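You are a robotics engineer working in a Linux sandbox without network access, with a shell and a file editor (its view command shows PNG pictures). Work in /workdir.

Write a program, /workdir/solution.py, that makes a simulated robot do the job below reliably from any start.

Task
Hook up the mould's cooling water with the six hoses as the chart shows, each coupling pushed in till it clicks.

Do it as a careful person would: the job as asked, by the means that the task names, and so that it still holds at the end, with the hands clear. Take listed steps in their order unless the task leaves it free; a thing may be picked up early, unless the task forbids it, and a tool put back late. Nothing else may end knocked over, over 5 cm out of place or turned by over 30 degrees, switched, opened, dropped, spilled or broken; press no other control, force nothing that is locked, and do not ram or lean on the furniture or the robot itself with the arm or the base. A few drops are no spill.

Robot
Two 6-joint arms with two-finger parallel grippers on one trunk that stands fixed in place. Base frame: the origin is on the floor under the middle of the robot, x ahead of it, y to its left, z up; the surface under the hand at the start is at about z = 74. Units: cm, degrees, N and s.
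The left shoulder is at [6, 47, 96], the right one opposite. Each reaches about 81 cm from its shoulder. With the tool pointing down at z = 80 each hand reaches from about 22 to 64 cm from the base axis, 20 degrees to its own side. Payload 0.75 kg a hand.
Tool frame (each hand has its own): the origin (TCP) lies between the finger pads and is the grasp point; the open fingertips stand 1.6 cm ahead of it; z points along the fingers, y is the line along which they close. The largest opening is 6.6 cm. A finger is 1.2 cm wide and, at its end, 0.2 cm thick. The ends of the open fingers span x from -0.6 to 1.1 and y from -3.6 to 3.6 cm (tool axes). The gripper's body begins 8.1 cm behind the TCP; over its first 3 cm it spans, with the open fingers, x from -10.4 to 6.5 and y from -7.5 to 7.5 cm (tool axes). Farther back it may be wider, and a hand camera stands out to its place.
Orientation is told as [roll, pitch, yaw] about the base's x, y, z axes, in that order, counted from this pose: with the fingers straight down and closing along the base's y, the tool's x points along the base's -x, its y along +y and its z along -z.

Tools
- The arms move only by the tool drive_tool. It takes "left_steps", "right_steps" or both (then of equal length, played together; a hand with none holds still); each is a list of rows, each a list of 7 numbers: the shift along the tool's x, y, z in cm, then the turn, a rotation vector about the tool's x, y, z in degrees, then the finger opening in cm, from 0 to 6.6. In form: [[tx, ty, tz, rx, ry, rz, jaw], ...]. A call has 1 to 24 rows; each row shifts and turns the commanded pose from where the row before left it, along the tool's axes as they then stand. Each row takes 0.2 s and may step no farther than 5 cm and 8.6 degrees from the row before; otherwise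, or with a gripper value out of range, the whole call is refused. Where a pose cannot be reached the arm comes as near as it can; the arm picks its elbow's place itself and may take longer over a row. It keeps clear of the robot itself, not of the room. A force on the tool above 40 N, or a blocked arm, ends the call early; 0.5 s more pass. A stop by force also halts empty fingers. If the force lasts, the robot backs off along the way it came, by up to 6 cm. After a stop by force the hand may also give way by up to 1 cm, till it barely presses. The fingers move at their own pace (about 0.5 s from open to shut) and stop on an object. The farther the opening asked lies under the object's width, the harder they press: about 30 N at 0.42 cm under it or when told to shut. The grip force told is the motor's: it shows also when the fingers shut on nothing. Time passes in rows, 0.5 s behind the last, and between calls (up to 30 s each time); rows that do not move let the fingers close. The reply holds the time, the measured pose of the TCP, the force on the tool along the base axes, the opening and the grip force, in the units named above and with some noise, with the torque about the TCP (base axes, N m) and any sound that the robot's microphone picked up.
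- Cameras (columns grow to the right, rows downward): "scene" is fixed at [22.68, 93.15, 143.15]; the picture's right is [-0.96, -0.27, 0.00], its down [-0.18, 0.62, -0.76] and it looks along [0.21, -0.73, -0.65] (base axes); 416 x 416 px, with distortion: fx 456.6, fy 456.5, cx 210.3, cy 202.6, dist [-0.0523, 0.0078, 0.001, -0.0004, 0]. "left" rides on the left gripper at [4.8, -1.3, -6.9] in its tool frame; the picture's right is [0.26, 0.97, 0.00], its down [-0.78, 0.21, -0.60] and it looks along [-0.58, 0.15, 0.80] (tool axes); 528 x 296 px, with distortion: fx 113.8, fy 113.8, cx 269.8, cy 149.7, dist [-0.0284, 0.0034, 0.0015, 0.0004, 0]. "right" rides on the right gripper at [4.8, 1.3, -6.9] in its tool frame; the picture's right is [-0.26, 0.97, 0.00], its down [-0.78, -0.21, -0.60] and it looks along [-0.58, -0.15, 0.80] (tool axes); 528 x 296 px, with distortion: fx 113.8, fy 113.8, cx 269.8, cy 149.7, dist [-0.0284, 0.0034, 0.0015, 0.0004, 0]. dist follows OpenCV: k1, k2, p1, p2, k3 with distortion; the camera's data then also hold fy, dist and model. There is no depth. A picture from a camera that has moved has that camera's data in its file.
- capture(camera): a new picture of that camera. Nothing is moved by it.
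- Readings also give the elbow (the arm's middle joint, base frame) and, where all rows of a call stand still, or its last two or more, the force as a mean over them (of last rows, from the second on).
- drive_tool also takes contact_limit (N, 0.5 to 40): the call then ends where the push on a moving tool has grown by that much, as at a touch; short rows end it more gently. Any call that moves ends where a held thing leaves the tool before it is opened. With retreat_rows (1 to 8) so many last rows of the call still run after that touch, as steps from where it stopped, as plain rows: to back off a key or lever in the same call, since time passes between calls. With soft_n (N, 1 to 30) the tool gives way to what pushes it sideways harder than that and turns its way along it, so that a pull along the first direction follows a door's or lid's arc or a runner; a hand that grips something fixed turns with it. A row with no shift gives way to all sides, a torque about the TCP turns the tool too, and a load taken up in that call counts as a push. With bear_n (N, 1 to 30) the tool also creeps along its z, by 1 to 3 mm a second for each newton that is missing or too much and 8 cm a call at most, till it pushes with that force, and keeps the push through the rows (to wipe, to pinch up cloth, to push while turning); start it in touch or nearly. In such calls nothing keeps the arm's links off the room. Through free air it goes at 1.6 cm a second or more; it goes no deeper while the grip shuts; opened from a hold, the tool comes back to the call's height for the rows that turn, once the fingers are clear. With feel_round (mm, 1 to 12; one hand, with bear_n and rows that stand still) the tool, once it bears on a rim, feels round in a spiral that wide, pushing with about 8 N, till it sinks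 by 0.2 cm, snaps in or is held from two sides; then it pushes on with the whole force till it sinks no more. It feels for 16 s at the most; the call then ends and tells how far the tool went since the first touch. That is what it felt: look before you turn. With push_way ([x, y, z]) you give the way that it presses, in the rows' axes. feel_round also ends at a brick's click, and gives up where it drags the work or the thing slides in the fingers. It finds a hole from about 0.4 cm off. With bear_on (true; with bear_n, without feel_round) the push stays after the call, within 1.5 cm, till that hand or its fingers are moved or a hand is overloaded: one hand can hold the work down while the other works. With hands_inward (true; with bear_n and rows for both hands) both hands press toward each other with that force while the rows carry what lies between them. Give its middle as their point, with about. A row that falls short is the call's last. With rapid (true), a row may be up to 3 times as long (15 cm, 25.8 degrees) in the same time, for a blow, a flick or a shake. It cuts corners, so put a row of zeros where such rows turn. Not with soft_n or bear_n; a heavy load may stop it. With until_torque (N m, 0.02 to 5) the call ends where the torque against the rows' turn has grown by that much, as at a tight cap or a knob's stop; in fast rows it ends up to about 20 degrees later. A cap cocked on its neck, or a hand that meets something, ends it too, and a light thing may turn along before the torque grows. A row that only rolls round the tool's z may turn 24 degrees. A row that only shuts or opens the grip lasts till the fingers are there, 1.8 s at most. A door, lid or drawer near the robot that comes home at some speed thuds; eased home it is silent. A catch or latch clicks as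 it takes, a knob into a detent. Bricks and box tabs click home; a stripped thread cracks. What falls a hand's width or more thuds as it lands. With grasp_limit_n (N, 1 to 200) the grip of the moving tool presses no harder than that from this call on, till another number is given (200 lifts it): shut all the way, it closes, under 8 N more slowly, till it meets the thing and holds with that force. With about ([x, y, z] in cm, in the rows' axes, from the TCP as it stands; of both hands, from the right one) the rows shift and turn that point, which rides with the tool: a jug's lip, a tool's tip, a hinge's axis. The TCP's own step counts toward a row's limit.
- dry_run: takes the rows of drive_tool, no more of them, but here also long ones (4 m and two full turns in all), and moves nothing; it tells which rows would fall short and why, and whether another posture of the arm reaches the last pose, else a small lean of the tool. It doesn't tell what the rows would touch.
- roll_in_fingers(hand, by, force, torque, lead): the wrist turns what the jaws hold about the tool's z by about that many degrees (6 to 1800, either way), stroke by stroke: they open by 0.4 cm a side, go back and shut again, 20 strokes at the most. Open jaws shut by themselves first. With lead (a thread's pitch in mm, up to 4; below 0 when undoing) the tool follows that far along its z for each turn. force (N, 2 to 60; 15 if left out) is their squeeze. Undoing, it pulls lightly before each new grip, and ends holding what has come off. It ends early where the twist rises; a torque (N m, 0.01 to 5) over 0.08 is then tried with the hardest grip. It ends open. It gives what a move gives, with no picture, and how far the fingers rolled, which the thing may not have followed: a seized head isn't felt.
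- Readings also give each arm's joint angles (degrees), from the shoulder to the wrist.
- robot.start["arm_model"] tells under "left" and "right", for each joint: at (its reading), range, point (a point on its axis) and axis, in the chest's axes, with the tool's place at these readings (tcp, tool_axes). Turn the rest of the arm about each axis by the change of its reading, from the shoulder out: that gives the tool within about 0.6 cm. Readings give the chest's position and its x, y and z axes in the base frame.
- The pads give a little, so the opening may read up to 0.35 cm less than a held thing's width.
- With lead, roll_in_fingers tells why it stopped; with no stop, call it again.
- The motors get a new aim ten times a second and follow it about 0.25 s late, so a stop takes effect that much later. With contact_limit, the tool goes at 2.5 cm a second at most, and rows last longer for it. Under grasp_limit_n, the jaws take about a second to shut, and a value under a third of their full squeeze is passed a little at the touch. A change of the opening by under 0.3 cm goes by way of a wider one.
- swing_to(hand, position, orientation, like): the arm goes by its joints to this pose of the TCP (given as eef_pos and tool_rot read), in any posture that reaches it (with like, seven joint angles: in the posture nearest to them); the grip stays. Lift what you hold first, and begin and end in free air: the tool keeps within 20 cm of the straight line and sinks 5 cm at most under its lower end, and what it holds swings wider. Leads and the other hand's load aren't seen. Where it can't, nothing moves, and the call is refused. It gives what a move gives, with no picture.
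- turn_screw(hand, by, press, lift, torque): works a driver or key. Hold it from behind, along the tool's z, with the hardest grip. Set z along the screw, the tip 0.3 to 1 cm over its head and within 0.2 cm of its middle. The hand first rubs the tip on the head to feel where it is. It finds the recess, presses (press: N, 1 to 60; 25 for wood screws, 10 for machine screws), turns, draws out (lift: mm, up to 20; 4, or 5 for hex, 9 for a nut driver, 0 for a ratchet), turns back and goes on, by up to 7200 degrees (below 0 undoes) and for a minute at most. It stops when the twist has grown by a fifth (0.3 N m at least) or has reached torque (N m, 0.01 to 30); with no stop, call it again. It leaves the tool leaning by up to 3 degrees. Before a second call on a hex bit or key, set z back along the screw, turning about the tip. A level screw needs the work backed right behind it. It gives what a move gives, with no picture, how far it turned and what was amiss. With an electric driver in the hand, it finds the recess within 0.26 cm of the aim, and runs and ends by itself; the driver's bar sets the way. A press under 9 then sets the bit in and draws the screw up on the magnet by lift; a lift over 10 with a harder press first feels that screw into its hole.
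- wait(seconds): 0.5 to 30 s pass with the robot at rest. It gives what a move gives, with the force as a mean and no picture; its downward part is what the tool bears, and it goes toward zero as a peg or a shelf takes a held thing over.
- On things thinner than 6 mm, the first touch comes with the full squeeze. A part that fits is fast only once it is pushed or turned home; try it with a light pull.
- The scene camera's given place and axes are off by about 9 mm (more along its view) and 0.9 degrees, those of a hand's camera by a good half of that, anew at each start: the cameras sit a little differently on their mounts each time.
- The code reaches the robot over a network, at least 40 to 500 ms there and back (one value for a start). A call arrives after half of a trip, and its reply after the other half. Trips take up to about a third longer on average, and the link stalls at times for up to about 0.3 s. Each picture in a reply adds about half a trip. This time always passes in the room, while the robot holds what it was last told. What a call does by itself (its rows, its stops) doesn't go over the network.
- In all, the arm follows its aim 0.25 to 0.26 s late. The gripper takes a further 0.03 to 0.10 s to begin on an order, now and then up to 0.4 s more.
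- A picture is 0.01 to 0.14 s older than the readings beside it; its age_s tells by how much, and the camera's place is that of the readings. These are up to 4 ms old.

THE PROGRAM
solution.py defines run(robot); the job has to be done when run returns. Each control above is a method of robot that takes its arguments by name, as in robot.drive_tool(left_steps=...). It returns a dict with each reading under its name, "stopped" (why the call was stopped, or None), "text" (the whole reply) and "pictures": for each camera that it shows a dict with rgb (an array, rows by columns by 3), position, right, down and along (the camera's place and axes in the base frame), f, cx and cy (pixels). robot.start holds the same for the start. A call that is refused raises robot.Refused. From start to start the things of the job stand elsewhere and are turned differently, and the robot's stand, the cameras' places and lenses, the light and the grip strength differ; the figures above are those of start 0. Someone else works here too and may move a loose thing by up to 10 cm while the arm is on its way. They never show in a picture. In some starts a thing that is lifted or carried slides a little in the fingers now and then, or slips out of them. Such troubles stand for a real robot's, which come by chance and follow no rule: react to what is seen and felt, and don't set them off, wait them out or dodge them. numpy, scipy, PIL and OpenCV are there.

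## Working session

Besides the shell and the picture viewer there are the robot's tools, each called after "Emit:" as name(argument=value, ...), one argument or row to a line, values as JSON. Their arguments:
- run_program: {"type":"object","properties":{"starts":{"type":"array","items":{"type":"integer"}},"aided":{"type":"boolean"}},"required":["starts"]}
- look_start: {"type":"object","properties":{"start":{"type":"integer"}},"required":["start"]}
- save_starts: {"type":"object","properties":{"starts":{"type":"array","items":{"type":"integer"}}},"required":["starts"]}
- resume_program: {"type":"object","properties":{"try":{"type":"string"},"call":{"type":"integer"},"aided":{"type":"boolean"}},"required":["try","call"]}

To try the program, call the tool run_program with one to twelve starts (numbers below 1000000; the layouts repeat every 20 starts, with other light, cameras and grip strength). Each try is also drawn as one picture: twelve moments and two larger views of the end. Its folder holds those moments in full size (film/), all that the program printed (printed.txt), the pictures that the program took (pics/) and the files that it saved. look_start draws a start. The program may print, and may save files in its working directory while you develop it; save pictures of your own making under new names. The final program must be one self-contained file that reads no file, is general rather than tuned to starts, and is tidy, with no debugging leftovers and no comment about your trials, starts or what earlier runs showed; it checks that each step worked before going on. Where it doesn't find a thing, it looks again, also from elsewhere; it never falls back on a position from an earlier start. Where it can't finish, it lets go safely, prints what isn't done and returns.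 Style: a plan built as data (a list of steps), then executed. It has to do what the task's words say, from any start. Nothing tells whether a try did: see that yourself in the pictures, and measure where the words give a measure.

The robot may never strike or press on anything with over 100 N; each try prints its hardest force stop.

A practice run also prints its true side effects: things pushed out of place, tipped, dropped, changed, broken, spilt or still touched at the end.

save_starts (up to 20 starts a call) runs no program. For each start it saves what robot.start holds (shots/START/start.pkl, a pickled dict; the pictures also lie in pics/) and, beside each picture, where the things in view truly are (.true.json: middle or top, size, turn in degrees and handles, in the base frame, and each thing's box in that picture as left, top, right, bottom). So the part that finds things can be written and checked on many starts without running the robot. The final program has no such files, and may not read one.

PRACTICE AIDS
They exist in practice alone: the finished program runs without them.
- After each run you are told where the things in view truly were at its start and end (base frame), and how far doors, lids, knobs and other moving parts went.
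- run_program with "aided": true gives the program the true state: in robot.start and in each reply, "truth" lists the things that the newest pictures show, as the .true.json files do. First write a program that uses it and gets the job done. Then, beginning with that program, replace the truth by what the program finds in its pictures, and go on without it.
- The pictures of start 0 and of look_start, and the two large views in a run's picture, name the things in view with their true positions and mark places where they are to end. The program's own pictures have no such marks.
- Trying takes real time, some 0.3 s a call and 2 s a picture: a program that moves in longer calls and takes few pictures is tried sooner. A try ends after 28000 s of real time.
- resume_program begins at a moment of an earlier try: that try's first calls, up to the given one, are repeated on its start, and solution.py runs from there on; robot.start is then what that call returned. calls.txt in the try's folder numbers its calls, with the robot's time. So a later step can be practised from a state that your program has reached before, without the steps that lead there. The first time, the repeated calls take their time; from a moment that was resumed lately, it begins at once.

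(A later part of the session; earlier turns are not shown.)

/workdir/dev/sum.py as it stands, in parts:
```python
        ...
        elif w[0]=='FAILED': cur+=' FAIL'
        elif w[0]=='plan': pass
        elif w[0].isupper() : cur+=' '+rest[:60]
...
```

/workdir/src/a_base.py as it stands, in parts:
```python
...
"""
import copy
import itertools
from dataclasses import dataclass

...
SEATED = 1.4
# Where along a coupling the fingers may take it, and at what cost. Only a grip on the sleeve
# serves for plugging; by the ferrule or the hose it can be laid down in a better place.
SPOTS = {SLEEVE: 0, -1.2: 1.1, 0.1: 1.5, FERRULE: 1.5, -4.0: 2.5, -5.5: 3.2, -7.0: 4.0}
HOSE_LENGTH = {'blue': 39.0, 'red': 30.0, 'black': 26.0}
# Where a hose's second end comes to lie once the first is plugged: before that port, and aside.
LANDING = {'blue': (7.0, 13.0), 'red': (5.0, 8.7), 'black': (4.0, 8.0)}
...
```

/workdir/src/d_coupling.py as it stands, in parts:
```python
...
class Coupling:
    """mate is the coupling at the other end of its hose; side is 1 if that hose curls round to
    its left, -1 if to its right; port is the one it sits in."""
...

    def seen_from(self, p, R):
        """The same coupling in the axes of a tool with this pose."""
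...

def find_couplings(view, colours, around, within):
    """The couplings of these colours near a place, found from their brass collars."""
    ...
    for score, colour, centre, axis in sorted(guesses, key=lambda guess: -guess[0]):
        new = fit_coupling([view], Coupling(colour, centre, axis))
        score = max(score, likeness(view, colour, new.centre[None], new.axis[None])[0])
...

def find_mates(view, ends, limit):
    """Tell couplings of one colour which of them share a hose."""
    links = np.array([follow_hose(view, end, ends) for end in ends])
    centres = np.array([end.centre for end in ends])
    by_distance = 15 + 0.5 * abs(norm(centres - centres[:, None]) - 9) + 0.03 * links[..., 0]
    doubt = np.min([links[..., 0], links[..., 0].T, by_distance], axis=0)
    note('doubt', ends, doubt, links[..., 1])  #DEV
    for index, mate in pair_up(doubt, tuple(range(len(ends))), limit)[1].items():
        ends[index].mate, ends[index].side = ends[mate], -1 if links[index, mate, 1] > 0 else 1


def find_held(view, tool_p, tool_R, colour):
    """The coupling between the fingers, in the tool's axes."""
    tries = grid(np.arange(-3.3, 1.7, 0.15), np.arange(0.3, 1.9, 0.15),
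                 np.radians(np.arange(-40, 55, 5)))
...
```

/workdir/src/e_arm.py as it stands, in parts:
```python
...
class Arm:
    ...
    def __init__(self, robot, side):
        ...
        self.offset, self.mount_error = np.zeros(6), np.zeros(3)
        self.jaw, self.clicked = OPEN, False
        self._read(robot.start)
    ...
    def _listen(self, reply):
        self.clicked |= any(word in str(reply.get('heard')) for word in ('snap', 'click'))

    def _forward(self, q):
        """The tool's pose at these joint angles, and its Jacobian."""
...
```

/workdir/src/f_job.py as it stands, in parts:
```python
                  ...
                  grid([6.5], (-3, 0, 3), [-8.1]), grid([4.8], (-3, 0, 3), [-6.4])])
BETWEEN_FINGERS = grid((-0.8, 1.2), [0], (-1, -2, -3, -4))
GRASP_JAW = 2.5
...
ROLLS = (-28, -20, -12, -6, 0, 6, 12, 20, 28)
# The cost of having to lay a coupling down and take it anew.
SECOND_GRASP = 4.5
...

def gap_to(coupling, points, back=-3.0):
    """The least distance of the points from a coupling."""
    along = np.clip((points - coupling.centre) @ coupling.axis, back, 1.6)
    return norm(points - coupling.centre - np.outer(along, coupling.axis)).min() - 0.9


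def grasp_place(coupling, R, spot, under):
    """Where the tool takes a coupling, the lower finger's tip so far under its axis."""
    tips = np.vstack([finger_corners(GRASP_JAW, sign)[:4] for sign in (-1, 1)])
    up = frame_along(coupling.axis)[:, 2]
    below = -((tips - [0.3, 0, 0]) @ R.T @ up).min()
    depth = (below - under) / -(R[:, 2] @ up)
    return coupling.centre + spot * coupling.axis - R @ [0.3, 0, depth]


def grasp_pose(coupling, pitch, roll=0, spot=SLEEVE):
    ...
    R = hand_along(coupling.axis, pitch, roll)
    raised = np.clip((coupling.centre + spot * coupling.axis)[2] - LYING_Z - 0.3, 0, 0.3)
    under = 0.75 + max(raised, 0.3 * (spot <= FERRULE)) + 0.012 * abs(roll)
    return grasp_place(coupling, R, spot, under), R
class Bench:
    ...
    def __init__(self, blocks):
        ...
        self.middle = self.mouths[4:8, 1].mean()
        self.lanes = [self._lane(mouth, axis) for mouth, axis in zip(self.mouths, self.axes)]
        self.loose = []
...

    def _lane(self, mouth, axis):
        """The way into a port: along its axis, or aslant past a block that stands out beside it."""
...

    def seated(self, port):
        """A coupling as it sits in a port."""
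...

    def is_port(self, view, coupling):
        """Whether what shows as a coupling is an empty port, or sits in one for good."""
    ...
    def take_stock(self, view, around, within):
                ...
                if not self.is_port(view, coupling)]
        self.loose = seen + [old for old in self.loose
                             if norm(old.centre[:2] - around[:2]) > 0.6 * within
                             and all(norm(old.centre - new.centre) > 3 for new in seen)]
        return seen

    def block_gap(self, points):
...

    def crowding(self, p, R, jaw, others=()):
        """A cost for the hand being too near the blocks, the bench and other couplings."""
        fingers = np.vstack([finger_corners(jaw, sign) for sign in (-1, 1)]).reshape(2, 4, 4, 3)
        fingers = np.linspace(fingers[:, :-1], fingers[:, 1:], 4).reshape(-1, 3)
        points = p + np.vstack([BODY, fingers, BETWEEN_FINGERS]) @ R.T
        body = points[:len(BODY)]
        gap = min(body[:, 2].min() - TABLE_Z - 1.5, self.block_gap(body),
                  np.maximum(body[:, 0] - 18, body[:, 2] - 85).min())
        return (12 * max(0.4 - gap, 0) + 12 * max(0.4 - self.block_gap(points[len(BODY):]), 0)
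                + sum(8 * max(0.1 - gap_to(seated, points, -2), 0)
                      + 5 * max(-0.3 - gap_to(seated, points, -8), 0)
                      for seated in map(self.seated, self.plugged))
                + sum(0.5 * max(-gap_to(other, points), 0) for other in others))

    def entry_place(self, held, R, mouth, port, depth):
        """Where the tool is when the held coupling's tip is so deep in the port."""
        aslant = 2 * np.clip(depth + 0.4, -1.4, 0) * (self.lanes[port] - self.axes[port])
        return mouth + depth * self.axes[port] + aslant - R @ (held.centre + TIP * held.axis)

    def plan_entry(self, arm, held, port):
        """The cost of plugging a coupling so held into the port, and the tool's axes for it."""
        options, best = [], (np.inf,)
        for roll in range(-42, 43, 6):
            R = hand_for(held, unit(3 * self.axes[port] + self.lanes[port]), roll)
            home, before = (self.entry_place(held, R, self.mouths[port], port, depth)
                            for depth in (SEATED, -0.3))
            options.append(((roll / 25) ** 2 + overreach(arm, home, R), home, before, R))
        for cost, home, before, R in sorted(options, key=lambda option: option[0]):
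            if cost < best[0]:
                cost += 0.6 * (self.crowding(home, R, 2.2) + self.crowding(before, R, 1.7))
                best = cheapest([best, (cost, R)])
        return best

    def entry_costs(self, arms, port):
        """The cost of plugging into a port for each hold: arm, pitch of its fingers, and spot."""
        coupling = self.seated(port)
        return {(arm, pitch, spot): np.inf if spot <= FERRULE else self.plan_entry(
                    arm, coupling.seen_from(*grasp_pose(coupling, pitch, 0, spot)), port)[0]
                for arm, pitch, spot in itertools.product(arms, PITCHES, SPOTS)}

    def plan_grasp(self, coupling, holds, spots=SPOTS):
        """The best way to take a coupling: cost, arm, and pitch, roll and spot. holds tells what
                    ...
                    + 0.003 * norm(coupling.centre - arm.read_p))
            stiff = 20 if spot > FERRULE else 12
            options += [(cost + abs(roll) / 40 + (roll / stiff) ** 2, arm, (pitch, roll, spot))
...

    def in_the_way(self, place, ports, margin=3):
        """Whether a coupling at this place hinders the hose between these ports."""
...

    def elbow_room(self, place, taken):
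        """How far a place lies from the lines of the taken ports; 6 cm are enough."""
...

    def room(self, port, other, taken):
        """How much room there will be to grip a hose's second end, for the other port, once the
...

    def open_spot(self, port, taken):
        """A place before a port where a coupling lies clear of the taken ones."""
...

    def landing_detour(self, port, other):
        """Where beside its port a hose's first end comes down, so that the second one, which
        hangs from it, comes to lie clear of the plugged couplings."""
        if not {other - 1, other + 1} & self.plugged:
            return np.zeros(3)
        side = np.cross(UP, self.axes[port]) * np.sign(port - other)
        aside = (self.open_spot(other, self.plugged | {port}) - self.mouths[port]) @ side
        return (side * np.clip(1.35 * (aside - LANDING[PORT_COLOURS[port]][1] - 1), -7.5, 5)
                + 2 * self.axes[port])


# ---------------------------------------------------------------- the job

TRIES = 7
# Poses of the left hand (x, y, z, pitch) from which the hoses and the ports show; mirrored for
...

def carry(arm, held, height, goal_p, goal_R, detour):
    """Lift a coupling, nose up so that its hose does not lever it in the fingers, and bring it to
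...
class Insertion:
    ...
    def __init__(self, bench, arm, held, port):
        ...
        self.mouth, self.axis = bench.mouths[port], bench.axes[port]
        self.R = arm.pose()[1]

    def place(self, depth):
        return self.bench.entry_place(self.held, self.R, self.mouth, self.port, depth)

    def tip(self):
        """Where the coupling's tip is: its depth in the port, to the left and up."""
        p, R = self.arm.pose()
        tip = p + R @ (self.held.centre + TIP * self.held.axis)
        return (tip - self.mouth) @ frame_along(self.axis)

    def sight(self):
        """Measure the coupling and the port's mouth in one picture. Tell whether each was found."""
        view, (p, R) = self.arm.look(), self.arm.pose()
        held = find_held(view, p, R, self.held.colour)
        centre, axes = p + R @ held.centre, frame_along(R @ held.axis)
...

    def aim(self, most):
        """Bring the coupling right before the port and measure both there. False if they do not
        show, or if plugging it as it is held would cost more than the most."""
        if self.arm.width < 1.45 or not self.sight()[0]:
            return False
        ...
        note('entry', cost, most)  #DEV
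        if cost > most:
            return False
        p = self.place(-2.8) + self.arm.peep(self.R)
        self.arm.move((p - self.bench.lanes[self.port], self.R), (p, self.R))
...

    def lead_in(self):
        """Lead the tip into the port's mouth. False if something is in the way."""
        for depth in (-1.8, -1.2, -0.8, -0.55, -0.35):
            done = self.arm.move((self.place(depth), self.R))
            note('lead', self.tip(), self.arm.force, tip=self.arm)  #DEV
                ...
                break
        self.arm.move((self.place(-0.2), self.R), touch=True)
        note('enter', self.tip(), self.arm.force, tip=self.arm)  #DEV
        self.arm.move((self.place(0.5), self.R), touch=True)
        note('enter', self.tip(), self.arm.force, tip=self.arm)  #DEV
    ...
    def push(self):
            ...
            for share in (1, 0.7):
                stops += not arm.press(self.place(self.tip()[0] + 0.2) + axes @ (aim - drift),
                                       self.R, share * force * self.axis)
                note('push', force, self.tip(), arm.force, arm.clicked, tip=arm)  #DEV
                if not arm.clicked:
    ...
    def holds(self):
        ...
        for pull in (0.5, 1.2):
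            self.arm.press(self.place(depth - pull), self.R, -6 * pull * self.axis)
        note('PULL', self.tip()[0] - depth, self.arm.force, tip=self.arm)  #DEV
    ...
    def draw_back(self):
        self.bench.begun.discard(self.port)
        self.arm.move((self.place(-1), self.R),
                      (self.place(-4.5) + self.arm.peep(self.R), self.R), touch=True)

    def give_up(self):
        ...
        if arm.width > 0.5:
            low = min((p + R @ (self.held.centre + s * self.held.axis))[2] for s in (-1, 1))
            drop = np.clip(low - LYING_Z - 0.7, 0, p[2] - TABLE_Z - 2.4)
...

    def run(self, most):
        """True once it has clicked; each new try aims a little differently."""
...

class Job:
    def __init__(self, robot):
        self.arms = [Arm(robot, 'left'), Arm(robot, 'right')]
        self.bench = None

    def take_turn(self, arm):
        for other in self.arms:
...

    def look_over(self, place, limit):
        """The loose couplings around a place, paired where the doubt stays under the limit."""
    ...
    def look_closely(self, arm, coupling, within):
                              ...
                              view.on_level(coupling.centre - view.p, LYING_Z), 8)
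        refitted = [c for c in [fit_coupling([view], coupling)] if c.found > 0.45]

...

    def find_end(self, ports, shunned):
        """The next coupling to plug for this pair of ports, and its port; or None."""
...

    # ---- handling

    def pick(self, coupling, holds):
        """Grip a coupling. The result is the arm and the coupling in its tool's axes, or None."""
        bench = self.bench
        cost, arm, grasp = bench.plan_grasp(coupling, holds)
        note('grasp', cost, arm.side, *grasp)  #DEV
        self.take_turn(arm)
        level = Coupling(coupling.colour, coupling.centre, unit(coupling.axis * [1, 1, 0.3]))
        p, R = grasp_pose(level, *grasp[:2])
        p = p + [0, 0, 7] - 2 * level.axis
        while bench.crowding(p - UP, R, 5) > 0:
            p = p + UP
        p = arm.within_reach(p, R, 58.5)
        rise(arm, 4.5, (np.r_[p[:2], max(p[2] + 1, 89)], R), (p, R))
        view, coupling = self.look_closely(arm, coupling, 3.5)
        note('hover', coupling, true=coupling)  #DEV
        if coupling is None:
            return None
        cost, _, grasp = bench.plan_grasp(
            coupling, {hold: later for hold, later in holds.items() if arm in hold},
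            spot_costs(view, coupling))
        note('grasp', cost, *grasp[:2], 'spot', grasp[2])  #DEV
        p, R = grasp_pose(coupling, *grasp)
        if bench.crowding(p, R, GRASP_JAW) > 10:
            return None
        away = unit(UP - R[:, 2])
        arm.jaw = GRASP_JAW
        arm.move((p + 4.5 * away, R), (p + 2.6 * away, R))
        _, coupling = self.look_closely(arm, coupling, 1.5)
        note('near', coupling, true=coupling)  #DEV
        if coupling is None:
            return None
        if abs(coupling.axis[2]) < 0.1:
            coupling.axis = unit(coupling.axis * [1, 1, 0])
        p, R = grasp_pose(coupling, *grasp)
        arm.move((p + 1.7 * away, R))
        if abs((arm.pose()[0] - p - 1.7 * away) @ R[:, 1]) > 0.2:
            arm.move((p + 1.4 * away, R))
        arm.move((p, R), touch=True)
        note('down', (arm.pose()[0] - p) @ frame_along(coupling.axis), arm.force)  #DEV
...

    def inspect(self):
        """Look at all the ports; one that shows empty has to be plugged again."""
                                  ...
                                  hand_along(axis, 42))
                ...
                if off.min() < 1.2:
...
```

```bash
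cd /workdir; cp -r src src_021; cat dev/ed.py; cd dev; cat > e1.py <<'E'
from ed import *
import re
def sub(f,a,b):
    s=open('../src/'+f).read();assert s.count(a)==1,(a,s.count(a));open('../src/'+f,'w').write(s.replace(a,b))
def span(f,a,z,b):
    s=open('../src/'+f).read();assert s.count(a)==1,(a,s.count(a));i=s.index(a);j=s.index(z,i) if z else len(s);open('../src/'+f,'w').write(s[:i]+b+s[j:])
E
cat > e2.py <<'E'
from e1 import *
A,D,F,EA='a_base.py','d_coupling.py','f_job.py','e_arm.py'
sub(A,"import copy\n","import copy\nimport functools\n")
span(A,"# Where along a coupling the fingers","HOSE_LENGTH =",'''# Where along a coupling the fingers may take it, and at what cost. Only a grip on the sleeve
# serves for plugging; by a thinner part it can be laid down in a better place.
SLEEVE_SPOTS = {SLEEVE: 0, -1.2: 1.1, 0.1: 1.5}
SPOTS = {**SLEEVE_SPOTS, FERRULE: 1.5, 2.2: 3.0, -4.0: 2.5, -5.5: 3.2, -7.0: 4.0}
''')
span(D,'''    """mate is the coupling''','    def seen_from','''    """mate is the coupling at the other end of its hose. If that hose lies in a flat U, side tells
    where the mate lies: 1 to the left, -1 to the right. port is the one it sits in."""
    colour: str
    centre: np.ndarray
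    axis: np.ndarray
    found: float = 1.0
    mate: object = None
    side: int = 0
    port: object = None

    def ends(self):
        return [self, self.mate] if self.mate else [self]

    def at(self, along):
        """Points on its axis."""
        return self.centre + np.multiply.outer(along, self.axis)

''')
sub(D,'''def find_couplings(view''','''def fit_loose(view, coupling):
    """Fit a loose coupling to a view; it cannot lie lower than on the bench."""
    new = fit_coupling([view], coupling)
    if new.centre[2] < LYING_Z - 0.6:
        new.centre, ahead = view.on_level(new.at([0, 1]) - view.p, LYING_Z - 0.1)
        new.axis = unit(ahead - new.centre)
    return new


def find_couplings(view''')
sub(D,"new = fit_coupling([view], Coupling(colour, centre, axis))","new = fit_loose(view, Coupling(colour, centre, axis))")
span(D,"def find_mates","def find_held",'''def find_mates(view, ends, limit):
    """Tell couplings of one colour which of them share a hose, and how that lies."""
    links = np.array([follow_hose(view, end, ends) for end in ends])
    doubt = np.minimum(links[..., 0], links[..., 0].T)
    note('doubt', ends, doubt, links[..., 1])  #DEV
    for one, other in pair_up(doubt, tuple(range(len(ends))), limit)[1].items():
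        end, mate = ends[one], ends[other]
        curl = cheapest([links[other, one], links[one, other] * [1, -1]])[1]
        _, left, up = (mate.centre - end.centre) @ frame_along(unit(end.axis + mate.axis))
        flat = 2.2 < abs(curl) < 3.6 and left * np.sign(curl) > max(4.8, 2 * abs(up))
        end.mate, end.side = mate, int(np.sign(curl)) if flat else 0


''')
sub(EA,"self.jaw, self.clicked = OPEN, False","self.jaw, self.clicked, self.popped = OPEN, False, False")
sub(EA,"""('snap', 'click'))
""","""('snap', 'click'))
        self.popped |= 'pop' in str(reply.get('heard'))
""")
span(F,"BETWEEN_FINGERS = ","# The cost of having",'''# A plugged coupling and its hose: places along it, and the room to be left round each of them.
# Farther back the hose gives way.
STUB = np.arange(-10.2, 1.7, 0.7)
STUB_ROOM = np.interp(STUB, (-11, -6, -2.5, -1.8), (-0.6, 0.45, 0.6, 0.9))
GRASP_JAW = 2.5
PITCHES = (-20, -5, 5, 10, 15, 20, 25, 30, 35)
ROLLS = (-36, -28, -20, -12, -6, 0, 6, 12, 20, 28, 36)
''')
span(F,"def gap_to(","def grasp_place",'''def gap_to(coupling, points, back=-3.0):
    """The least distance of the points from a coupling."""
    along = np.clip((points - coupling.centre) @ coupling.axis, back, 1.6)
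    return norm(points - coupling.at(along)).min() - 0.9


def finger_gaps(points, jaw):
    """The distances of points, in the tool's axes, from the wedge that the fingers span."""
    x, y, z = points.T
    levels = np.array([(level, *xs, ys[1]) for level, xs, ys in FINGER[::-1]]).T
    front, back, thick = (np.interp(z, levels[0], row) for row in levels[1:])
    return np.max([front - x, x - back, 0.9 * (abs(y) - jaw / 2 - thick), z - FINGER[0][0]], axis=0)


''')
sub(F,"np.clip((coupling.centre + spot * coupling.axis)[2] - LYING_Z","np.clip(coupling.at(spot)[2] - LYING_Z")
sub(F,"return coupling.centre + spot * coupling.axis - R","return coupling.at(spot) - R")
sub(F,"0.3 * (spot <= FERRULE))","0.3 * (spot not in SLEEVE_SPOTS))")
sub(F,"        self.lanes = [self._lane(mouth, axis) for mouth, axis in zip(self.mouths, self.axes)]","        self.slants = [self._slant(mouth, axis) for mouth, axis in zip(self.mouths, self.axes)]")
span(F,"    def _lane(","    def seated",'''    def _slant(self, mouth, axis):
        """The angle at which a port is approached, to pass a block that stands out beside it."""
        return max(sorted(range(-21, 22, 3), key=abs), key=lambda angle: min(self.block_gap(
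            mouth - np.outer(np.arange(3, 9, 0.3), euler('z', angle) @ axis)), 1.9))

''')
sub(F,'''    def is_port(self''','''    def is_free(self, coupling):
        """Whether a coupling belongs to a hose that is plugged nowhere."""
        if coupling.mate:
            return coupling.mate.port is None
        return not self.half_plugged(coupling.colour) and any(
            PORT_COLOURS[port] == coupling.colour for port in set(range(len(PORTS))) - self.plugged)

    def hangs_in(self, coupling, port):
        """Whether a coupling is one that was left in this port."""
        off = (coupling.centre - self.seated(port).centre) * [1, 1, 0.6]
        return port in self.begun and norm(off) < 1.6

    def is_port(self''')
span(F,"        self.loose = seen + [old","        return seen",'''        self.loose = seen + [old for old in self.loose
                             if (norm(old.centre[:2] - around[:2]) > 0.6 * within
                                 or view.sample(view.free, old.at([-2, 2])).min() < 1)
                             and all(norm(old.centre - new.centre) > 3 for new in seen)]
''')
span(F,"    def crowding(","    def plan_grasp",'''    def crowding(self, p, R, jaw, others=()):
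        """A cost for the hand being too near the blocks, the bench and other couplings."""
        fingers = np.vstack([finger_corners(jaw, sign) for sign in (-1, 1)]).reshape(2, 4, 4, 3)
        fingers = p + np.linspace(fingers[:, :-1], fingers[:, 1:], 4).reshape(-1, 3) @ R.T
        body = p + BODY @ R.T
        gap = min(body[:, 2].min() - TABLE_Z - 1.5, self.block_gap(body),
                  np.maximum(body[:, 0] - 18, body[:, 2] - 85).min())

        def overlap(coupling):
            return max((STUB_ROOM + 0.2 - finger_gaps((coupling.at(STUB) - p) @ R, jaw)).max(), 0)
        return (12 * max(0.4 - gap, 0) + 12 * max(0.4 - self.block_gap(fingers), 0)
                + sum(12 * overlap(self.seated(port)) for port in self.plugged
                      if norm(self.mouths[port] - p) < 16) + 0.4 * sum(map(overlap, others)))

    def entry_pose(self, held, R, mouth, port, depth, slant=None):
        """The tool's pose when the held coupling's tip is so deep in the port; R is how it ends."""
        if slant is None:
            slant = self.slants[port] * np.interp(depth, (-1.8, -0.3, 0.8), (1, 0.45, 0))
        swing = turn(np.radians(slant) * UP)
        return mouth + swing @ (depth * self.axes[port] - R @ held.at(TIP)), swing @ R

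    def sight_pose(self, arm, held, R, mouth, port, depth):
        """A pose before the port from which the camera sees it between the fingers."""
        options = []
        for slant in range(-28, 29, 4):
            p, axes = self.entry_pose(held, R, mouth, port, depth, slant)
            p = p + arm.peep(axes)
            gap = self.block_gap(p + held.at([-1.8, 0, 1.6]) @ axes.T)
            options.append((self.crowding(p, axes, 2.5) + 12 * max(1.5 - gap, 0) + (slant / 15) ** 2
                            + overreach(arm, p, axes), arm.within_reach(p, axes, 59), axes))
        return cheapest(options)[1:]

    def plan_entry(self, arm, held, port):
        """The cost of plugging a coupling so held into the port, and the tool's axes for it."""
        options, best = [], (np.inf,)
        for roll in range(-48, 49, 6):
            R = hand_for(held, self.axes[port], roll)
            home, before = (self.entry_pose(held, R, self.mouths[port], port, depth)
                            for depth in (SEATED, -0.3))
            options.append(((roll / 25) ** 2 + overreach(arm, *home), home, before))
        for cost, home, before in sorted(options, key=lambda option: option[0]):
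            if cost < best[0]:
                cost += 0.6 * (self.crowding(*home, 2.2) + self.crowding(*before, 1.7))
                best = cheapest([best, (cost, home[1])])
        return best

    def entry_costs(self, arms, port):
        """The cost of plugging into a port for each hold: arm, pitch of its fingers, and spot."""
        coupling = self.seated(port)
        return {(arm, pitch, spot): np.inf if spot not in SLEEVE_SPOTS else self.plan_entry(
                    arm, coupling.seen_from(*grasp_pose(coupling, pitch, 0, spot)), port)[0]
                for arm, pitch, spot in itertools.product(arms, PITCHES, SPOTS)}

''')
sub(F,"stiff = 20 if spot > FERRULE else 12","stiff = 20 if spot in SLEEVE_SPOTS else 14")
span(F,"    def in_the_way(","    def elbow_room",'''    def in_the_way(self, places, ports, margin=3):
        """Whether something at any of these places hinders the hose between these ports."""
        axes = frame_along(unit(self.axes[list(ports)].sum(0)))
        left, right = (((places - mouth) @ axes).T for mouth in self.mouths[sorted(ports)])
        depth = HOSE_LENGTH[PORT_COLOURS[ports[0]]] / 2 + 3
        return np.max([left[1], -right[1], -(left[0] + right[0]) / 2 - depth], 0).min() < margin

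    def free_place(self, arm, coupling, ports, goal):
        """Where to lay a hose, near the goal but out of the way of the one for these ports: the
        cost and the place for this end of it. It matters least to cover a black hose, as those
        are needed last."""
        others = [Coupling(c.colour, np.r_[c.centre[:2], LYING_Z], unit(c.axis * [1, 1, 0]))
                  for c in self.loose + list(map(self.seated, self.plugged))
                  if c not in coupling.ends()]
        length = HOSE_LENGTH[coupling.colour] / 2
        shape = grid(np.linspace(3, -length, 8), np.array([0, 3, 6, 9]) * coupling.side
                     if coupling.side else (-8, -4, 0, 4, 8), [0])
        R, options = hand_along(heading(0), 15), []
        for place in grid(np.arange(22 + length, 59, 3), self.middle + np.arange(-48, 49, 2),
                          [LYING_Z]):
            cover = place + shape
            cost = (overreach(arm, place, R) + 0.08 * norm((cover.mean(0) - goal)[:2])
                    + sum(max(2 - gap_to(c, cover, -HOSE_LENGTH[c.colour] / 2), 0)
                          * (0.4 if c.colour == 'black' else 1.5) for c in others)
                    + 3 * max(3.5 - self.block_gap(cover), 0)
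                    + 3 * max(abs(cover[:, 1] - self.middle).max() - 50, 0)
                    + 15 * bool(ports and self.in_the_way(cover[shape[:, 0] > -4], ports, 5)))
            options.append((cost, place))
        return cheapest(options)

''')
span(F,"    def room(","    def open_spot",'''    def landing(self, port, other):
        """Where a hose's second end, for the other port, lies once the first is in this one, if
        nothing is in its way."""
        before, aside = LANDING[PORT_COLOURS[port]] * np.array([1, np.sign(port - other)])
        return self.mouths[port] + frame_along(self.axes[port]) @ [-before, aside, 0]

    def landing_cost(self, port, other):
        """A cost for the lack of room to grip that second end; a block pushes it back and aside."""
        end = self.landing(port, other)
        push = max(3.2 - (self.mouths[other] - end) @ self.axes[other], 0)
        end = end + push * frame_along(self.axes[other]) @ [-1, np.sign(port - other), 0]
        return max(5 - self.elbow_room(end, self.plugged), 0) + 0.5 * push

''')
span(F,"    def landing_detour(","# ---------------------------------------------------------------- the job",'''    def landing_detour(self, port, other):
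        """Where beside its port a hose's first end comes down, so that the second one, which
        hangs from it, comes to lie clear of the blocks and the plugged couplings."""
        detour = np.zeros(3)
        if {other - 1, other + 1} & self.plugged:
            side = np.cross(UP, self.axes[port]) * np.sign(port - other)
            miss = (self.open_spot(other, self.plugged | {port}) - self.landing(port, other)) @ side
            detour = side * np.clip(1.35 * (miss - 1), -7, 5) + 2 * self.axes[port]
        while self.block_gap(self.landing(port, other) + detour) < 1.5:
            detour = detour - self.axes[port]
        return detour


''')
# ---- insertion
span(F,"    def place(self, depth):","    def tip(self)",'''    def pose(self, depth):
        return self.bench.entry_pose(self.held, self.R, self.mouth, self.port, depth)

    def sight_pose(self, depth):
        return self.bench.sight_pose(self.arm, self.held, self.R, self.mouth, self.port, depth)

''')
sub(F,'''        self.R = arm.pose()[1]
''','''        self.R = bench.plan_entry(arm, held, port)[1]
''')
sub(F,'''        tip = p + R @ (self.held.centre + TIP * self.held.axis)
        return (tip - self.mouth) @ frame_along(self.axis)''','''        return (p + R @ self.held.at(TIP) - self.mouth) @ frame_along(self.axis)''')
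sub(F,'''    def sight(self):
''','''    def trails(self, view, side):
        """Whether the hose's other end lies on this side of the held one."""
        p, axes = self.arm.pose()[0], frame_along(self.axis) * [1, side, 1]
        seen = find_couplings(view, [self.held.colour], p + axes @ [-1, 9, 0], 10)
        note('trails', [((c.centre - p) @ axes, c) for c in seen])  #DEV
        return any((c.centre - p) @ axes[:, 1] > 1.8 and c.axis @ self.axis > 0.3
                   and not self.bench.is_port(view, c) for c in seen)

    def sight(self, view):
''')
sub(F,"view, (p, R) = self.arm.look(), self.arm.pose()\n        held = find_held","p, R = self.arm.pose()\n        held = find_held")
sub(F,"def aim(self, most):","def aim(self, view, most):")
sub(F,"not self.sight()[0]","not self.sight(view)[0]")
span(F,"        if cost > most:\n            return False\n        p = self.place(-2.8)","    def lead_in",'''        return (cost < most and self.arm.move(self.sight_pose(-3.8), self.sight_pose(-2.8))
                and all(self.sight(self.arm.look())))

''')
sub(F,"self.arm.move((self.place(depth), self.R))","self.arm.move(self.pose(depth))")
sub(F,"self.arm.move((self.place(-0.2), self.R), touch=True)","self.arm.move(self.pose(-0.2), touch=True)")
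sub(F,"self.arm.move((self.place(0.5), self.R), touch=True)","self.arm.move(self.pose(0.5), touch=True)")
sub(F,'''                stops += not arm.press(self.place(self.tip()[0] + 0.2) + axes @ (aim - drift),
                                       self.R, share * force * self.axis)
''','''                p, R = self.pose(self.tip()[0] + 0.2)
                stops += not arm.press(p + axes @ (aim - drift), R, share * force * self.axis)
''')
sub(F,"self.arm.press(self.place(depth - pull), self.R, -6 * pull * self.axis)","self.arm.press(self.pose(depth)[0] - pull * self.axis, self.R, -6 * pull * self.axis)")
sub(F,'''        self.arm.move((self.place(-1), self.R),
                      (self.place(-4.5) + self.arm.peep(self.R), self.R), touch=True)''','''        self.arm.move(self.pose(-0.3), self.pose(-1.8), self.sight_pose(-4.5), touch=True)''')
sub(F,"low = min((p + R @ (self.held.centre + s * self.held.axis))[2] for s in (-1, 1))","low = (p + self.held.at([-1, 1]) @ R.T)[:, 2].min()")
span(F,"    def run(self, most):","class Job",'''    def resume(self):
        """Go on with a coupling that has been gripped where it hung in the port."""
        self.mouth = self.mouth + frame_along(self.axis) @ (self.tip() - [DETENT, 0, 0])
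        self.R, self.arm.clicked = self.arm.pose()[1], False
        return self.push_home()

    def run(self, view, most):
        """True once it has clicked; each new try aims a little differently."""
        for nudge in ([0, 0, 0.03], [-0.2, 0, 0.14], [-0.1, 0, -0.12]):
            if not self.aim(view, most):
                break
            self.mouth = self.mouth + frame_along(self.axis) @ nudge
            self.arm.clicked = False
            if self.lead_in() and self.push():
                return self.push_home()
            self.draw_back()
            view = self.arm.look()
        return self.give_up()


''')
# ---- job
sub(F,"        self.bench = None\n","        self.bench = None\n        self.failures = []\n")
sub(F,"def look_over(self, place, limit):","def look_over(self, place, limit=14):")
sub(F,"refitted = [c for c in [fit_coupling([view], coupling)] if","refitted = [c for c in [fit_loose(view, coupling)] if")
span(F,"    def find_end(","    # ---- handling",'''    def examine(self, coupling):
        """A coupling as it shows with its whole hose; None if it is no longer there."""
        for looks, aside in enumerate((0, 7, -7)):
            if coupling and not coupling.mate:
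                place = coupling.centre + frame_along(coupling.axis) @ [-7, aside, 0]
                near = [(norm(c.centre - coupling.centre), c)
                        for c in self.look_over(place, 12 + 2 * looks) if c.colour == coupling.colour]
                coupling = cheapest(near + [(12, coupling if looks < 2 else None)])[1]
        return coupling

    def find_hose(self, ports):
        """An end of a free hose for these ports: of one that lies before them, else of the
        outermost. None if there is none on the bench or on the blocks."""
        bench, front = self.bench, self.bench.front(ports)
        side = np.sign(front[1] - bench.middle)
        for looks, (x, y) in enumerate(grid((42, 60, 34), (45, 25, 5, -15, -35, -50))):
            known = [c for c in bench.loose if c.colour == PORT_COLOURS[ports[0]]
                     and (looks > 2 or norm(c.centre - front) < 40)
                     and (not c.mate or c.mate.port is None)]
            best = max(known, default=None, key=lambda c: side * c.centre[1] + 40 * min(c.found, 0.6)
                       + 40 * bench.in_the_way(c.centre, ports) - 8 * self.failed_at(c))
            coupling = self.examine(best)
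            note('choices', known, coupling, coupling and coupling.mate, coupling and coupling.side)  #DEV
            if coupling and bench.is_free(coupling):
                return coupling
            bench.loose = [c for c in bench.loose if c not in (best, coupling)]
            self.look_over(np.array([x, bench.middle + y * side, 0]))
        return None

    def find_second_end(self, port, other):
        """The loose end, for the other port, of the hose that is plugged into this one; or None."""
        bench, colour = self.bench, PORT_COLOURS[port]
        due, side = bench.landing(port, other), np.sign(port - other)
        for looks, (x, y) in enumerate(((-6, 0), (-4, 6), (-6, -8), (4, 0), (-12, -4), (-4, -18))):
            seen = self.look_over(due + [x, y * side, 0], 14 + 4 * min(looks, 3))
            ends = [c for c in seen if c.colour == colour and (
                bench.hangs_in(c, other) or (c.mate.port == port if c.mate else looks > 2 and norm(
                    c.centre - bench.mouths[port]) < 0.6 * HOSE_LENGTH[colour]))]
            note('choices', ends)  #DEV
            if ends:
                return min(ends, key=lambda c: norm(c.centre - due) - 30 * bool(c.mate))
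        return None

''')
span(F,"    # ---- handling","    def inspect",'''    # ---- handling

    def failed_at(self, coupling):
        """How often a coupling could not be taken where this one lies."""
        return sum(norm((coupling.centre - place)[:2]) < 1.8 for place in self.failures)

    def approach(self, coupling, holds):
        """Bring the open fingers over a coupling, looking again on the way. The result is the
        arm, the coupling and the way to take it; or None."""
        bench = self.bench
        cost, arm, grasp = bench.plan_grasp(coupling, holds)
        note('grasp', cost, arm.side, *grasp)  #DEV
        holds = {hold: later for hold, later in holds.items() if arm in hold}
        self.take_turn(arm)
        level = Coupling(coupling.colour, coupling.centre, unit(coupling.axis * [1, 1, 0.3]))
        p, R = grasp_pose(level, *grasp[:2])
        p = p + [0, 0, 7] - 2 * level.axis
        while bench.crowding(p - UP, R, 5) > 0:
            p = p + UP
        p = arm.within_reach(p, R, 58.5)
        rise(arm, 4.5, (np.r_[p[:2], max(p[2] + 1, 89)], R), (p, R))
        view, coupling = self.look_closely(arm, coupling, 3.5)
        note('hover', coupling, true=coupling)  #DEV
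        if coupling is None:
            return None
        spots, arm.jaw = spot_costs(view, coupling), GRASP_JAW
        for _ in range(3):
            cost, _, grasp = bench.plan_grasp(coupling, holds, spots)
            note('grasp', cost, *grasp[:2], 'spot', grasp[2])  #DEV
            p, R = grasp_pose(coupling, *grasp)
            crowding, away = bench.crowding(p, R, GRASP_JAW), unit(UP - R[:, 2])
            if crowding > 9 or not arm.move((p + 4.5 * away, R), (p + 2.6 * away, R)):
                return None
            _, coupling = self.look_closely(arm, coupling, 1.5)
            note('near', coupling, true=coupling)  #DEV
            if coupling is None:
                return None
            if bench.crowding(*grasp_pose(coupling, *grasp), GRASP_JAW) < crowding + 2.5:
                break
        return arm, coupling, grasp

    def pick(self, coupling, holds):
        """Grip a coupling. The result is the arm and the coupling in its tool's axes, or None."""
        bench = self.bench
        self.failures.append(coupling.centre)
        approached = self.approach(coupling, holds)
        bench.loose = [Coupling(c.colour, c.centre, c.axis, c.found) for c in bench.loose
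                       if c not in coupling.ends()]
        if not approached:
            return None
        arm, coupling, grasp = approached
        if abs(coupling.axis[2]) < 0.1:
            coupling.axis = unit(coupling.axis * [1, 1, 0])
        p, R = grasp_pose(coupling, *grasp)
        away = unit(UP - R[:, 2])
        free = arm.move((p + 1.7 * away, R))
        if free and abs((arm.pose()[0] - p - 1.7 * away) @ R[:, 1]) > 0.2:
            free = arm.move((p + 1.4 * away, R))
        if not free:
            return None
        arm.move((p, R), touch=True)
        note('down', (arm.pose()[0] - p) @ frame_along(coupling.axis), arm.force)  #DEV
        if not arm.grip(0):
            arm.grip(0)
        note('width', arm.width, arm.force, LOG[-1][5][arm.side + '_grip_force'] if LOG[-1][0] == 'move' else '')  #DEV
        if not 0.5 < arm.width < 2.0:
            arm.grip(GRASP_JAW)
            return None
        self.failures.pop()
        return arm, coupling.seen_from(*arm.pose())

    def lay_down(self, arm, held, place):
        """Lift a hose by the held end till it hangs free, and lay that end down at this place."""
        R = hand_for(held, heading(0))
        p = place - R @ held.centre
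        p[2] = max(p[2], LYING_Z + 1) + 1.2
        if carry(arm, held, hanging_height(held), p, R, np.zeros(3)):
            arm.grip(GRASP_JAW)

    def lay_out(self, ends, ports, goal):
        """Take a hose by the handiest of these ends and lay it near the goal, clear of the ports."""
        bench, holds = self.bench, list(itertools.product(self.arms, PITCHES, SPOTS))
        coupling = min(ends, key=lambda c: bench.plan_grasp(c, dict.fromkeys(holds, 0))[0]
                       - 4 * c.found + 3 * self.failed_at(c))
        places = {arm: bench.free_place(arm, coupling, ports, goal) for arm in self.arms}
        note('=== park', 'P' if ports else 'T', coupling, coupling.side, list(places.values()), job=self)  #DEV
        picked = self.pick(coupling, {hold: places[hold[0]][0] for hold in holds})
        if picked:
            self.lay_down(*picked, places[picked[0]][1])
        self.look_below()

    def look_below(self):
        """See what lies where the last hand has been at work."""
        self.look_over(min(self.arms, key=lambda arm: arm.read_p[2]).read_p - [5, 0, 0])

    def plug(self, coupling, port, other, wary=False):
        """Take a coupling to a port and plug it in; its hose is to lead to the other port. If wary,
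        it goes in only when the hose's second end is seen to lie on that side."""
        bench = self.bench
        note('=== plug', port, coupling, job=self)  #DEV
        holds = bench.entry_costs(self.arms, port)
        picked = self.pick(coupling, holds)
        if not picked:
            return False
        arm, held = picked
        insertion = Insertion(bench, arm, held, port)
        if port in bench.begun and norm(insertion.tip() - [DETENT, 0, 0]) < 1.5:
            return insertion.resume()
        p, R = insertion.sight_pose(-4.5)
        if other in bench.plugged:
            height, detour = PORT_Z + min(3 + 0.3 * norm(p - arm.pose()[0]), 9), np.zeros(3)
        else:
            height, detour = hanging_height(held), bench.landing_detour(port, other)
        if not carry(arm, held, height, p, R, detour):
            return False
        view = arm.look()
        if wary and not insertion.trails(view, np.sign(port - other)):
            note('ASTRAY')  #DEV
            self.lay_down(arm, held, bench.free_place(arm, held, (), bench.front((port, other)))[1])
            return False
        return insertion.run(view, min(holds.values()) + SECOND_GRASP)

    # ---- the steps of the plan

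    def make_room(self, *ports):
        """Move other hoses out of the place that the one between these ports will take."""
        bench = self.bench
        front, colour = bench.front(ports), PORT_COLOURS[ports[0]]
        for _ in range(0 if bench.plugged & set(ports) else TRIES):
            self.look_over(front - [3, 0, 0])
            own = self.find_hose(ports)
            strays = [c for c in bench.loose if own and c not in own.ends() and c.found > 0.5
                      and bench.in_the_way(c.centre, ports) and bench.block_gap(c.centre) > 0.3
                      and bench.is_free(c) and self.failed_at(c) < 2]
            if not strays:
                break
            stray = self.examine(max(strays, key=lambda c: c.found - self.failed_at(c)))
            if stray and bench.is_free(stray):
                alike = [c.centre[1] for c in bench.loose + list(map(bench.seated, bench.plugged))
                         if c.colour == stray.colour and c not in stray.ends()]
                side = (bench.middle - front[1] if stray.colour == colour
                        else stray.centre[1] - np.mean(alike or [bench.middle]))
                self.lay_out(stray.ends(), ports, [40, bench.middle + 34 * np.sign(side), 0])

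    def plug_first_end(self, port, other):
        """Plug an end of a free hose into the port. A hose that does not lie in a flat U, or that
        cannot be taken by the right end, is laid out anew first."""
        bench, ports, tries = self.bench, (port, other), 0
        for attempt in range(0 if bench.plugged & set(ports) else TRIES + 3):
            hose = self.find_hose(ports)
            if not hose:
                break
            holds = bench.entry_costs(self.arms, port)
            fit = [c for c in hose.ends() if bench.hangs_in(c, port) or c.side == np.sign(port - other)
                   and bench.plan_grasp(c, holds)[0] + 2.5 * self.failed_at(c) < SECOND_GRASP]
            if not fit:
                self.lay_out(hose.ends(), (), bench.front(ports) - [5, 0, 0])
            elif self.plug(fit[0], port, other, wary=tries < 3):
                bench.plugged.add(port)
                break
            else:
                note('FAILED', port)  #DEV
                tries += 1
                self.look_below()

    def plug_second_end(self, *ports):
        """Plug the loose end of the hose that sits in one of these ports into the other."""
        bench = self.bench
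        free, taken = sorted(ports, key=lambda port: port in bench.plugged)
        for _ in range(TRIES if bench.plugged & set(ports) == {taken} else 0):
            coupling = self.find_second_end(taken, free)
            if not coupling:
                break
            if self.plug(coupling, free, taken):
                bench.plugged.add(free)
                break
            note('FAILED', free)  #DEV

''')
span(F,"            for _, place in find_rings(view):\n                off","    def clear_hands",'''            for _, place in find_rings(view):
                off = norm(np.cross(bench.mouths - view.p, unit(place - view.p)))
                due, shifts = bench.seated(int(off.argmin())), grid([0], *[np.arange(-2, 3) * 0.3] * 2)
                if off.min() < 1.2 and likeness(view, due.colour, due.centre + shifts,
                                                due.axis + 0 * shifts).max() < 0.46:
                    note('EMPTY', due.port)  #DEV
                    bench.plugged.discard(due.port)
        for arm in self.arms:
            arm.popped = False

''')
span(F,"def make_plan(",None,'''def make_plan(bench, arms):
    """The steps of the job. In each half the red hose lies inside the blue one; these four go in
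    the order that leaves the fingers the most room. The black ones come last."""
    @functools.lru_cache(maxsize=None)
    def entry_cost(port, taken):
        trial.plugged = taken
        return min(trial.entry_costs(arms, port).values())

    def cost(hoses):
        total = 0.1 * sum(bench.in_the_way(c.centre, hoses[0]) for c in bench.loose)
        order = sum(hoses, ())
        for index, port in enumerate(order):
            total += entry_cost(port, frozenset(order[:index]) & {port - 1, port + 1})
            trial.plugged = order[:index]
            total += trial.landing_cost(port, order[index + 1]) if index % 2 == 0 else 0
        return total

    def orders(half):
        for hoses in itertools.permutations(map(ports_of, half[:2])):
            yield from itertools.product(*[(ports, ports[::-1]) for ports in hoses])

    trial = copy.copy(bench)
    hoses = min((first + second for halves in itertools.permutations(CHART)
                 for first, second in itertools.product(*map(orders, halves))), key=cost)
    note('cost', cost(hoses))  #DEV
    loops = sorted((ports_of(half[2]) for half in CHART), key=lambda loop: abs(loop[0] - hoses[-1][0]))
    return [(action, *ports) for ports in [*hoses, *loops]
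            for action in ('make_room', 'plug_first_end', 'plug_second_end')] + [('inspect',)]


def run(robot):
    job = Job(robot)
    plan = make_plan(job.bench, job.arms) if resumed(job) or job.survey() else []  #DEV plan = make_plan(job.bench, job.arms) if job.survey() else []
    note('plan', plan[1::3])  #DEV
    plugged = job.bench.plugged if plan else set()
    for action, *ports in (plan * 2)[:STEPS]:  #DEV for action, *ports in plan * 2:
        try:
            getattr(job, action)(*ports)
            if any(arm.popped for arm in job.arms):
                job.inspect()
        except (robot.Refused, ArithmeticError, ValueError) as error:
            print('Step', action, [PORTS[port] for port in ports], 'broke off:', error)
            import traceback; note('EXCEPTION', traceback.format_exc())  #DEV
            job.clear_hands()
        if action == 'inspect' and len(plugged) == len(PORTS):
            break
    job.clear_hands()
    save_log(job)  #DEV
    missing = [name for port, name in enumerate(PORTS) if port not in plugged]
    print('Not connected: ' + ', '.join(missing) if missing else 'All six hoses are connected.')
''')
sub(F,'''def carry(arm''','''def hanging_height(coupling):
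    """How high a coupling has to be for its hose to hang clear of those on the bench."""
    return TABLE_Z + 0.95 * HOSE_LENGTH[coupling.colour]


def carry(arm''')
E
python3 e2.py && cat > plans.py <<'E'
from reach import *
for k in sorted(RUNS):
    L,job,P=load(f'{RUNS[k]}_{k}');b=job.bench;b.plugged=set();b.loose=[];t=time.time()
    for a in job.arms: a.popped=False
    import io,contextlib
    with contextlib.redirect_stdout(io.StringIO()): plan=make_plan(b,job.arms)
    s=f'{k:2d} {time.time()-t:.0f}s'
    for _,p,o in plan[1:12:3]:
        s+=f' | L{b.landing_cost(p,o):.1f} d{b.landing_detour(p,o)[:2].round().astype(int)}'
        for q in(p,o):
            h=b.entry_costs(job.arms,q);best=min(h,key=lambda k:h[k]+SPOTS[k[2]]+((k[1]-14)/20)**2);b.plugged.add(q)
            s+=f' {q}'+(f'({h[best]:.1f} p{best[1]} s{best[2]} sl{b.slants[q]})' if h[best]>.8 else '')
    print(s)
E
python3 plans.py
```

```text
import glob
def rep(a,b,n=1):
    fs=[f for f in glob.glob('/workdir/src/*.py') if a in open(f).read()]
    assert len(fs)==1,(fs,a)
    s=open(fs[0]).read();assert s.count(a)==n,(s.count(a),a)
    open(fs[0],'w').write(s.replace(a,b))
def between(a,b,new):
    fs=[f for f in glob.glob('/workdir/src/*.py') if a in open(f).read()]
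    assert len(fs)==1,(fs,a)
    s=open(fs[0]).read();i=s.index(a);j=s.index(b,i+1) if b else len(s)
    open(fs[0],'w').write(s[:i]+new+s[j:])Traceback (most recent call last):
  File "/workdir/dev/e2.py", line 194, in <module>
    span(F,"    def room(","    def open_spot",'''    def landing(self, port, other):
    ~~~~^^^^^^^^^^^^^^^^^^^^^^^^^^^^^^^^^^^^^^^^^^^^^^^^^^^^^^^^^^^^^^^^^^^^^^^^^^^^^
            """Where a hose's second end, for the other port, lies once the first is in this one, if
            ^^^^^^^^^^^^^^^^^^^^^^^^^^^^^^^^^^^^^^^^^^^^^^^^^^^^^^^^^^^^^^^^^^^^^^^^^^^^^^^^^^^^^^^^
    ...<10 lines>...
    
    
    ''')
    ^^^^
  File "/workdir/dev/e1.py", line 6, in span
    s=open('../src/'+f).read();assert s.count(a)==1,(a,s.count(a));i=s.index(a);j=s.index(z,i) if z else len(s);open('../src/'+f,'w').write(s[:i]+b+s[j:])
                                      ^^^^^^^^^^^^^
AssertionError: ('    def room(', 2)
python3.13: can't open file '/workdir/dev/plans.py': [Errno 2] No such file or directory
```

```bash
cd /workdir; cp src_021/* src/; cd dev; sed -i 's/span(F,"    def room(",/span(F,"    def room(self",/' e2.py; python3 e2.py ; cat > plans.py <<'E'
from reach import *
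for k in sorted(RUNS):
    L,job,P=load(f'{RUNS[k]}_{k}');b=job.bench;b.plugged=set();b.loose=[];t=time.time()
    for a in job.arms: a.popped=False
    import io,contextlib
    with contextlib.redirect_stdout(io.StringIO()): plan=make_plan(b,job.arms)
    s=f'{k:2d} {time.time()-t:.0f}s'
    for _,p,o in plan[1:12:3]:
        s+=f' | L{b.landing_cost(p,o):.1f} d{b.landing_detour(p,o)[:2].round().astype(int)}'
        for q in(p,o):
            h=b.entry_costs(job.arms,q);best=min(h,key=lambda k:h[k]+SPOTS[k[2]]+((k[1]-14)/20)**2);b.plugged.add(q)
            s+=f' {q}'+(f'({h[best]:.1f} p{best[1]} s{best[2]} sl{b.slants[q]})' if h[best]>.8 else '')
    print(s)
E
python3 plans.py
```

```text
 0 12s | L0.0 d[0 0] 7 8 | L0.2 d[ 2 -1] 6 9 | L0.0 d[0 0] 5 2 | L1.5 d[ 2 -5] 4 3
 1 11s | L0.0 d[0 0] 5 2 | L0.4 d[2 4] 3 4 | L0.0 d[0 0] 6 9 | L0.0 d[2 1] 7 8
 2 11s | L0.0 d[0 0] 4 3(2.8 p25 s-0.7 sl0) | L0.9 d[2 2] 5 2(1.6 p20 s-0.7 sl0) | L0.0 d[0 0] 7 8 | L2.4 d[ 2 -4] 6 9
 3 11s | L0.0 d[0 0] 5 2 | L1.7 d[ 2 -5] 4 3 | L0.0 d[0 0] 6 9 | L0.4 d[2 4] 7 8
 4 11s | L0.0 d[0 0] 5 2 | L2.0 d[ 2 -5] 4 3 | L0.0 d[0 0] 7 8 | L1.9 d[ 2 -3] 6 9
 5 12s | L0.0 d[0 0] 5 2 | L0.0 d[ 2 -2] 4 3 | L0.0 d[0 0] 6 9 | L1.9 d[2 5] 7 8
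 6 13s | L0.0 d[0 0] 5 2 | L1.4 d[ 2 -5] 4 3 | L0.0 d[0 0] 6 9 | L2.2 d[2 6] 7 8
 7 10s | L0.0 d[0 0] 2 5 | L2.0 d[2 5] 3 4 | L0.0 d[0 0] 8 7 | L2.3 d[2 1] 9 6
 8 12s | L0.0 d[0 0] 5 2 | L1.5 d[ 2 -5] 4(0.8 p25 s-0.7 sl0) 3 | L0.0 d[0 0] 8 7 | L2.0 d[2 0] 9 6
 9 10s | L0.0 d[0 0] 4 3 | L1.5 d[2 2] 5 2 | L0.0 d[2 3] 9 6 | L0.0 d[ 2 -3] 8 7
10 10s | L0.0 d[0 0] 7 8 | L2.4 d[ 2 -3] 6 9 | L0.0 d[0 0] 5 2 | L1.4 d[ 2 -5] 4 3
11 13s | L0.0 d[0 0] 2 5 | L0.0 d[3 3] 3 4 | L0.0 d[0 0] 6 9 | L0.0 d[2 1] 7 8
12 11s | L0.0 d[0 0] 5 2 | L1.8 d[2 5] 3 4 | L0.0 d[0 0] 6 9 | L0.1 d[2 3] 7 8
13 14s | L0.0 d[0 0] 4 3 | L1.7 d[2 3] 5 2 | L0.0 d[0 0] 7 8(1.9 p15 s0.1 sl12) | L0.0 d[2 1] 6 9
14 12s | L0.0 d[0 0] 5 2 | L0.9 d[2 4] 3 4(0.8 p25 s-0.7 sl0) | L0.0 d[0 0] 6 9 | L2.1 d[ 1 -6] 8 7
15 13s | L0.0 d[0 0] 5 2 | L2.6 d[ 2 -6] 4 3 | L0.0 d[0 0] 6 9 | L1.6 d[ 3 -5] 8 7
16 12s | L0.0 d[0 0] 5 2 | L0.8 d[ 2 -5] 4 3(0.8 p25 s-0.7 sl0) | L0.0 d[0 0] 7 8 | L0.6 d[ 2 -2] 6 9
17 14s | L0.0 d[0 0] 4 3 | L0.0 d[ 2 -1] 5 2 | L0.0 d[0 0] 6 9 | L2.7 d[2 6] 7 8
18 12s | L0.0 d[0 0] 2 5 | L1.1 d[3 5] 3 4 | L0.0 d[0 0] 6 9 | L2.1 d[2 6] 7 8
19 16s | L0.0 d[0 0] 4 3 | L1.9 d[2 2] 5 2 | L0.0 d[0 0] 7 8(5.1 p30 s0.1 sl18) | L0.0 d[2 2] 6 9
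```

```bash
cd /workdir; python3 build.py TRIES=4; python3 -m pyflakes solution.py 2>&1 | head; grep -n "lanes\|\.place(\|entry_place\|twisted\|BETWEEN" src/*.py; awk 'length>100 && !/#DEV/ {print FILENAME": "FNR}' src/[a-f]*.py; cd dev; python3 - <<'E'
import re
s=open('sum.py').read()
s=s.replace("        elif w[0]=='plan': pass","        elif w[0]=='trails': cur+=' t'+'/'.join('%.0f'%nums(x)[1] for x in rest.split('array')[1:] if nums(x)[1]>1.8)\n        elif w[0]=='plan': pass")
open('sum.py','w').write(s)
E
cat > t1.py <<'E'
from lib import *
for run,pic,port in(('021_29',60,2),('021_28',36,9),('021_28',42,9)):
    L,job,P=load(run);b=job.bench;v=getview(job,P[pic]);i=[k for k,l in enumerate(L) if l is P[pic]][0]
    b.plugged=[l for l in L[:i] if l[0]=='state'][-1][2]['plugged'];b.loose=[]
    c=[c for c in find_couplings(v,['blue'],b.mouths[port]-5*b.axes[port],8) if not b.is_port(v,c)][0]
    t=time.time();h=b.entry_costs([v.arm],port);g=b.plan_grasp(c,h);g2=b.plan_grasp(c,h,spot_costs(v,c))
    print(run,c,g[0],g[2],g2[0],g2[2],b.crowding(*grasp_pose(c,*g2[2]),2.5),time.time()-t,np.array(list(spot_costs(v,c).values())))
    t=time.time();print(b.free_place(v.arm,c,(),b.front((6,9))),time.time()-t)
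E
python3 t1.py
```

```text
1771 lines
python3.13: No module named pyflakes
src/b_view.py:23:        self.place(hand_p, hand_R)
src/b_view.py:134:    view.place(np.zeros(3), np.eye(3))
src/c_ports.py:128:        view.place(p + R @ (error[:3] - arms[hand].mount_error), R @ turn(error[3:]))
src/e_arm.py:197:        view.place(p - R @ self.mount_error, R)
src/b_view.py: 34
src/d_coupling.py: 234
src/f_job.py: 598
src/f_job.py: 611
src/f_job.py: 715
src/f_job.py: 788
src/f_job.py: 822
src/f_job.py: 861
021_29 u(52.23 19.87 75.50 y27 r-4 f0.83) 4.509370237082947 (15, -36, -0.7) 5.259370237082947 (15, -36, -0.7) 0.22752203516837355 0.5498151779174805 [ 0.75  1.85  3.25  4.93  6.    6.14  8.77 10.68]
(np.float64(2.8734162179950666), array([41.5 , 27.6 , 74.87])) 0.08979177474975586
021_28 u(52.90 -19.76 74.77 y-24 r0 f0.54) 7.087221772567052 (15, 36, -0.7) 10.569488150202094 (20, 36, 0.1) 2.4451566082805196 0.7650041580200195 [ 3.86  5.14  3.75  6.11  9.5   8.07 10.49 10.32]
(np.float64(1.3295886157150363), array([ 47.5 , -29.07,  74.87])) 0.10935163497924805
021_28 u(53.04 -19.82 74.51 y-26 r-1 f0.64) 6.897808757833236 (15, 36, -0.7) 9.826380186404663 (15, 36, -0.7) 2.610374318488728 0.690222978591919 [ 2.93  4.96  3.83  6.32 18.17  7.89 10.06 10.43]
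(np.float64(1.3295886157150363), array([ 47.5 , -29.07,  74.87])) 0.07892584800720215
```

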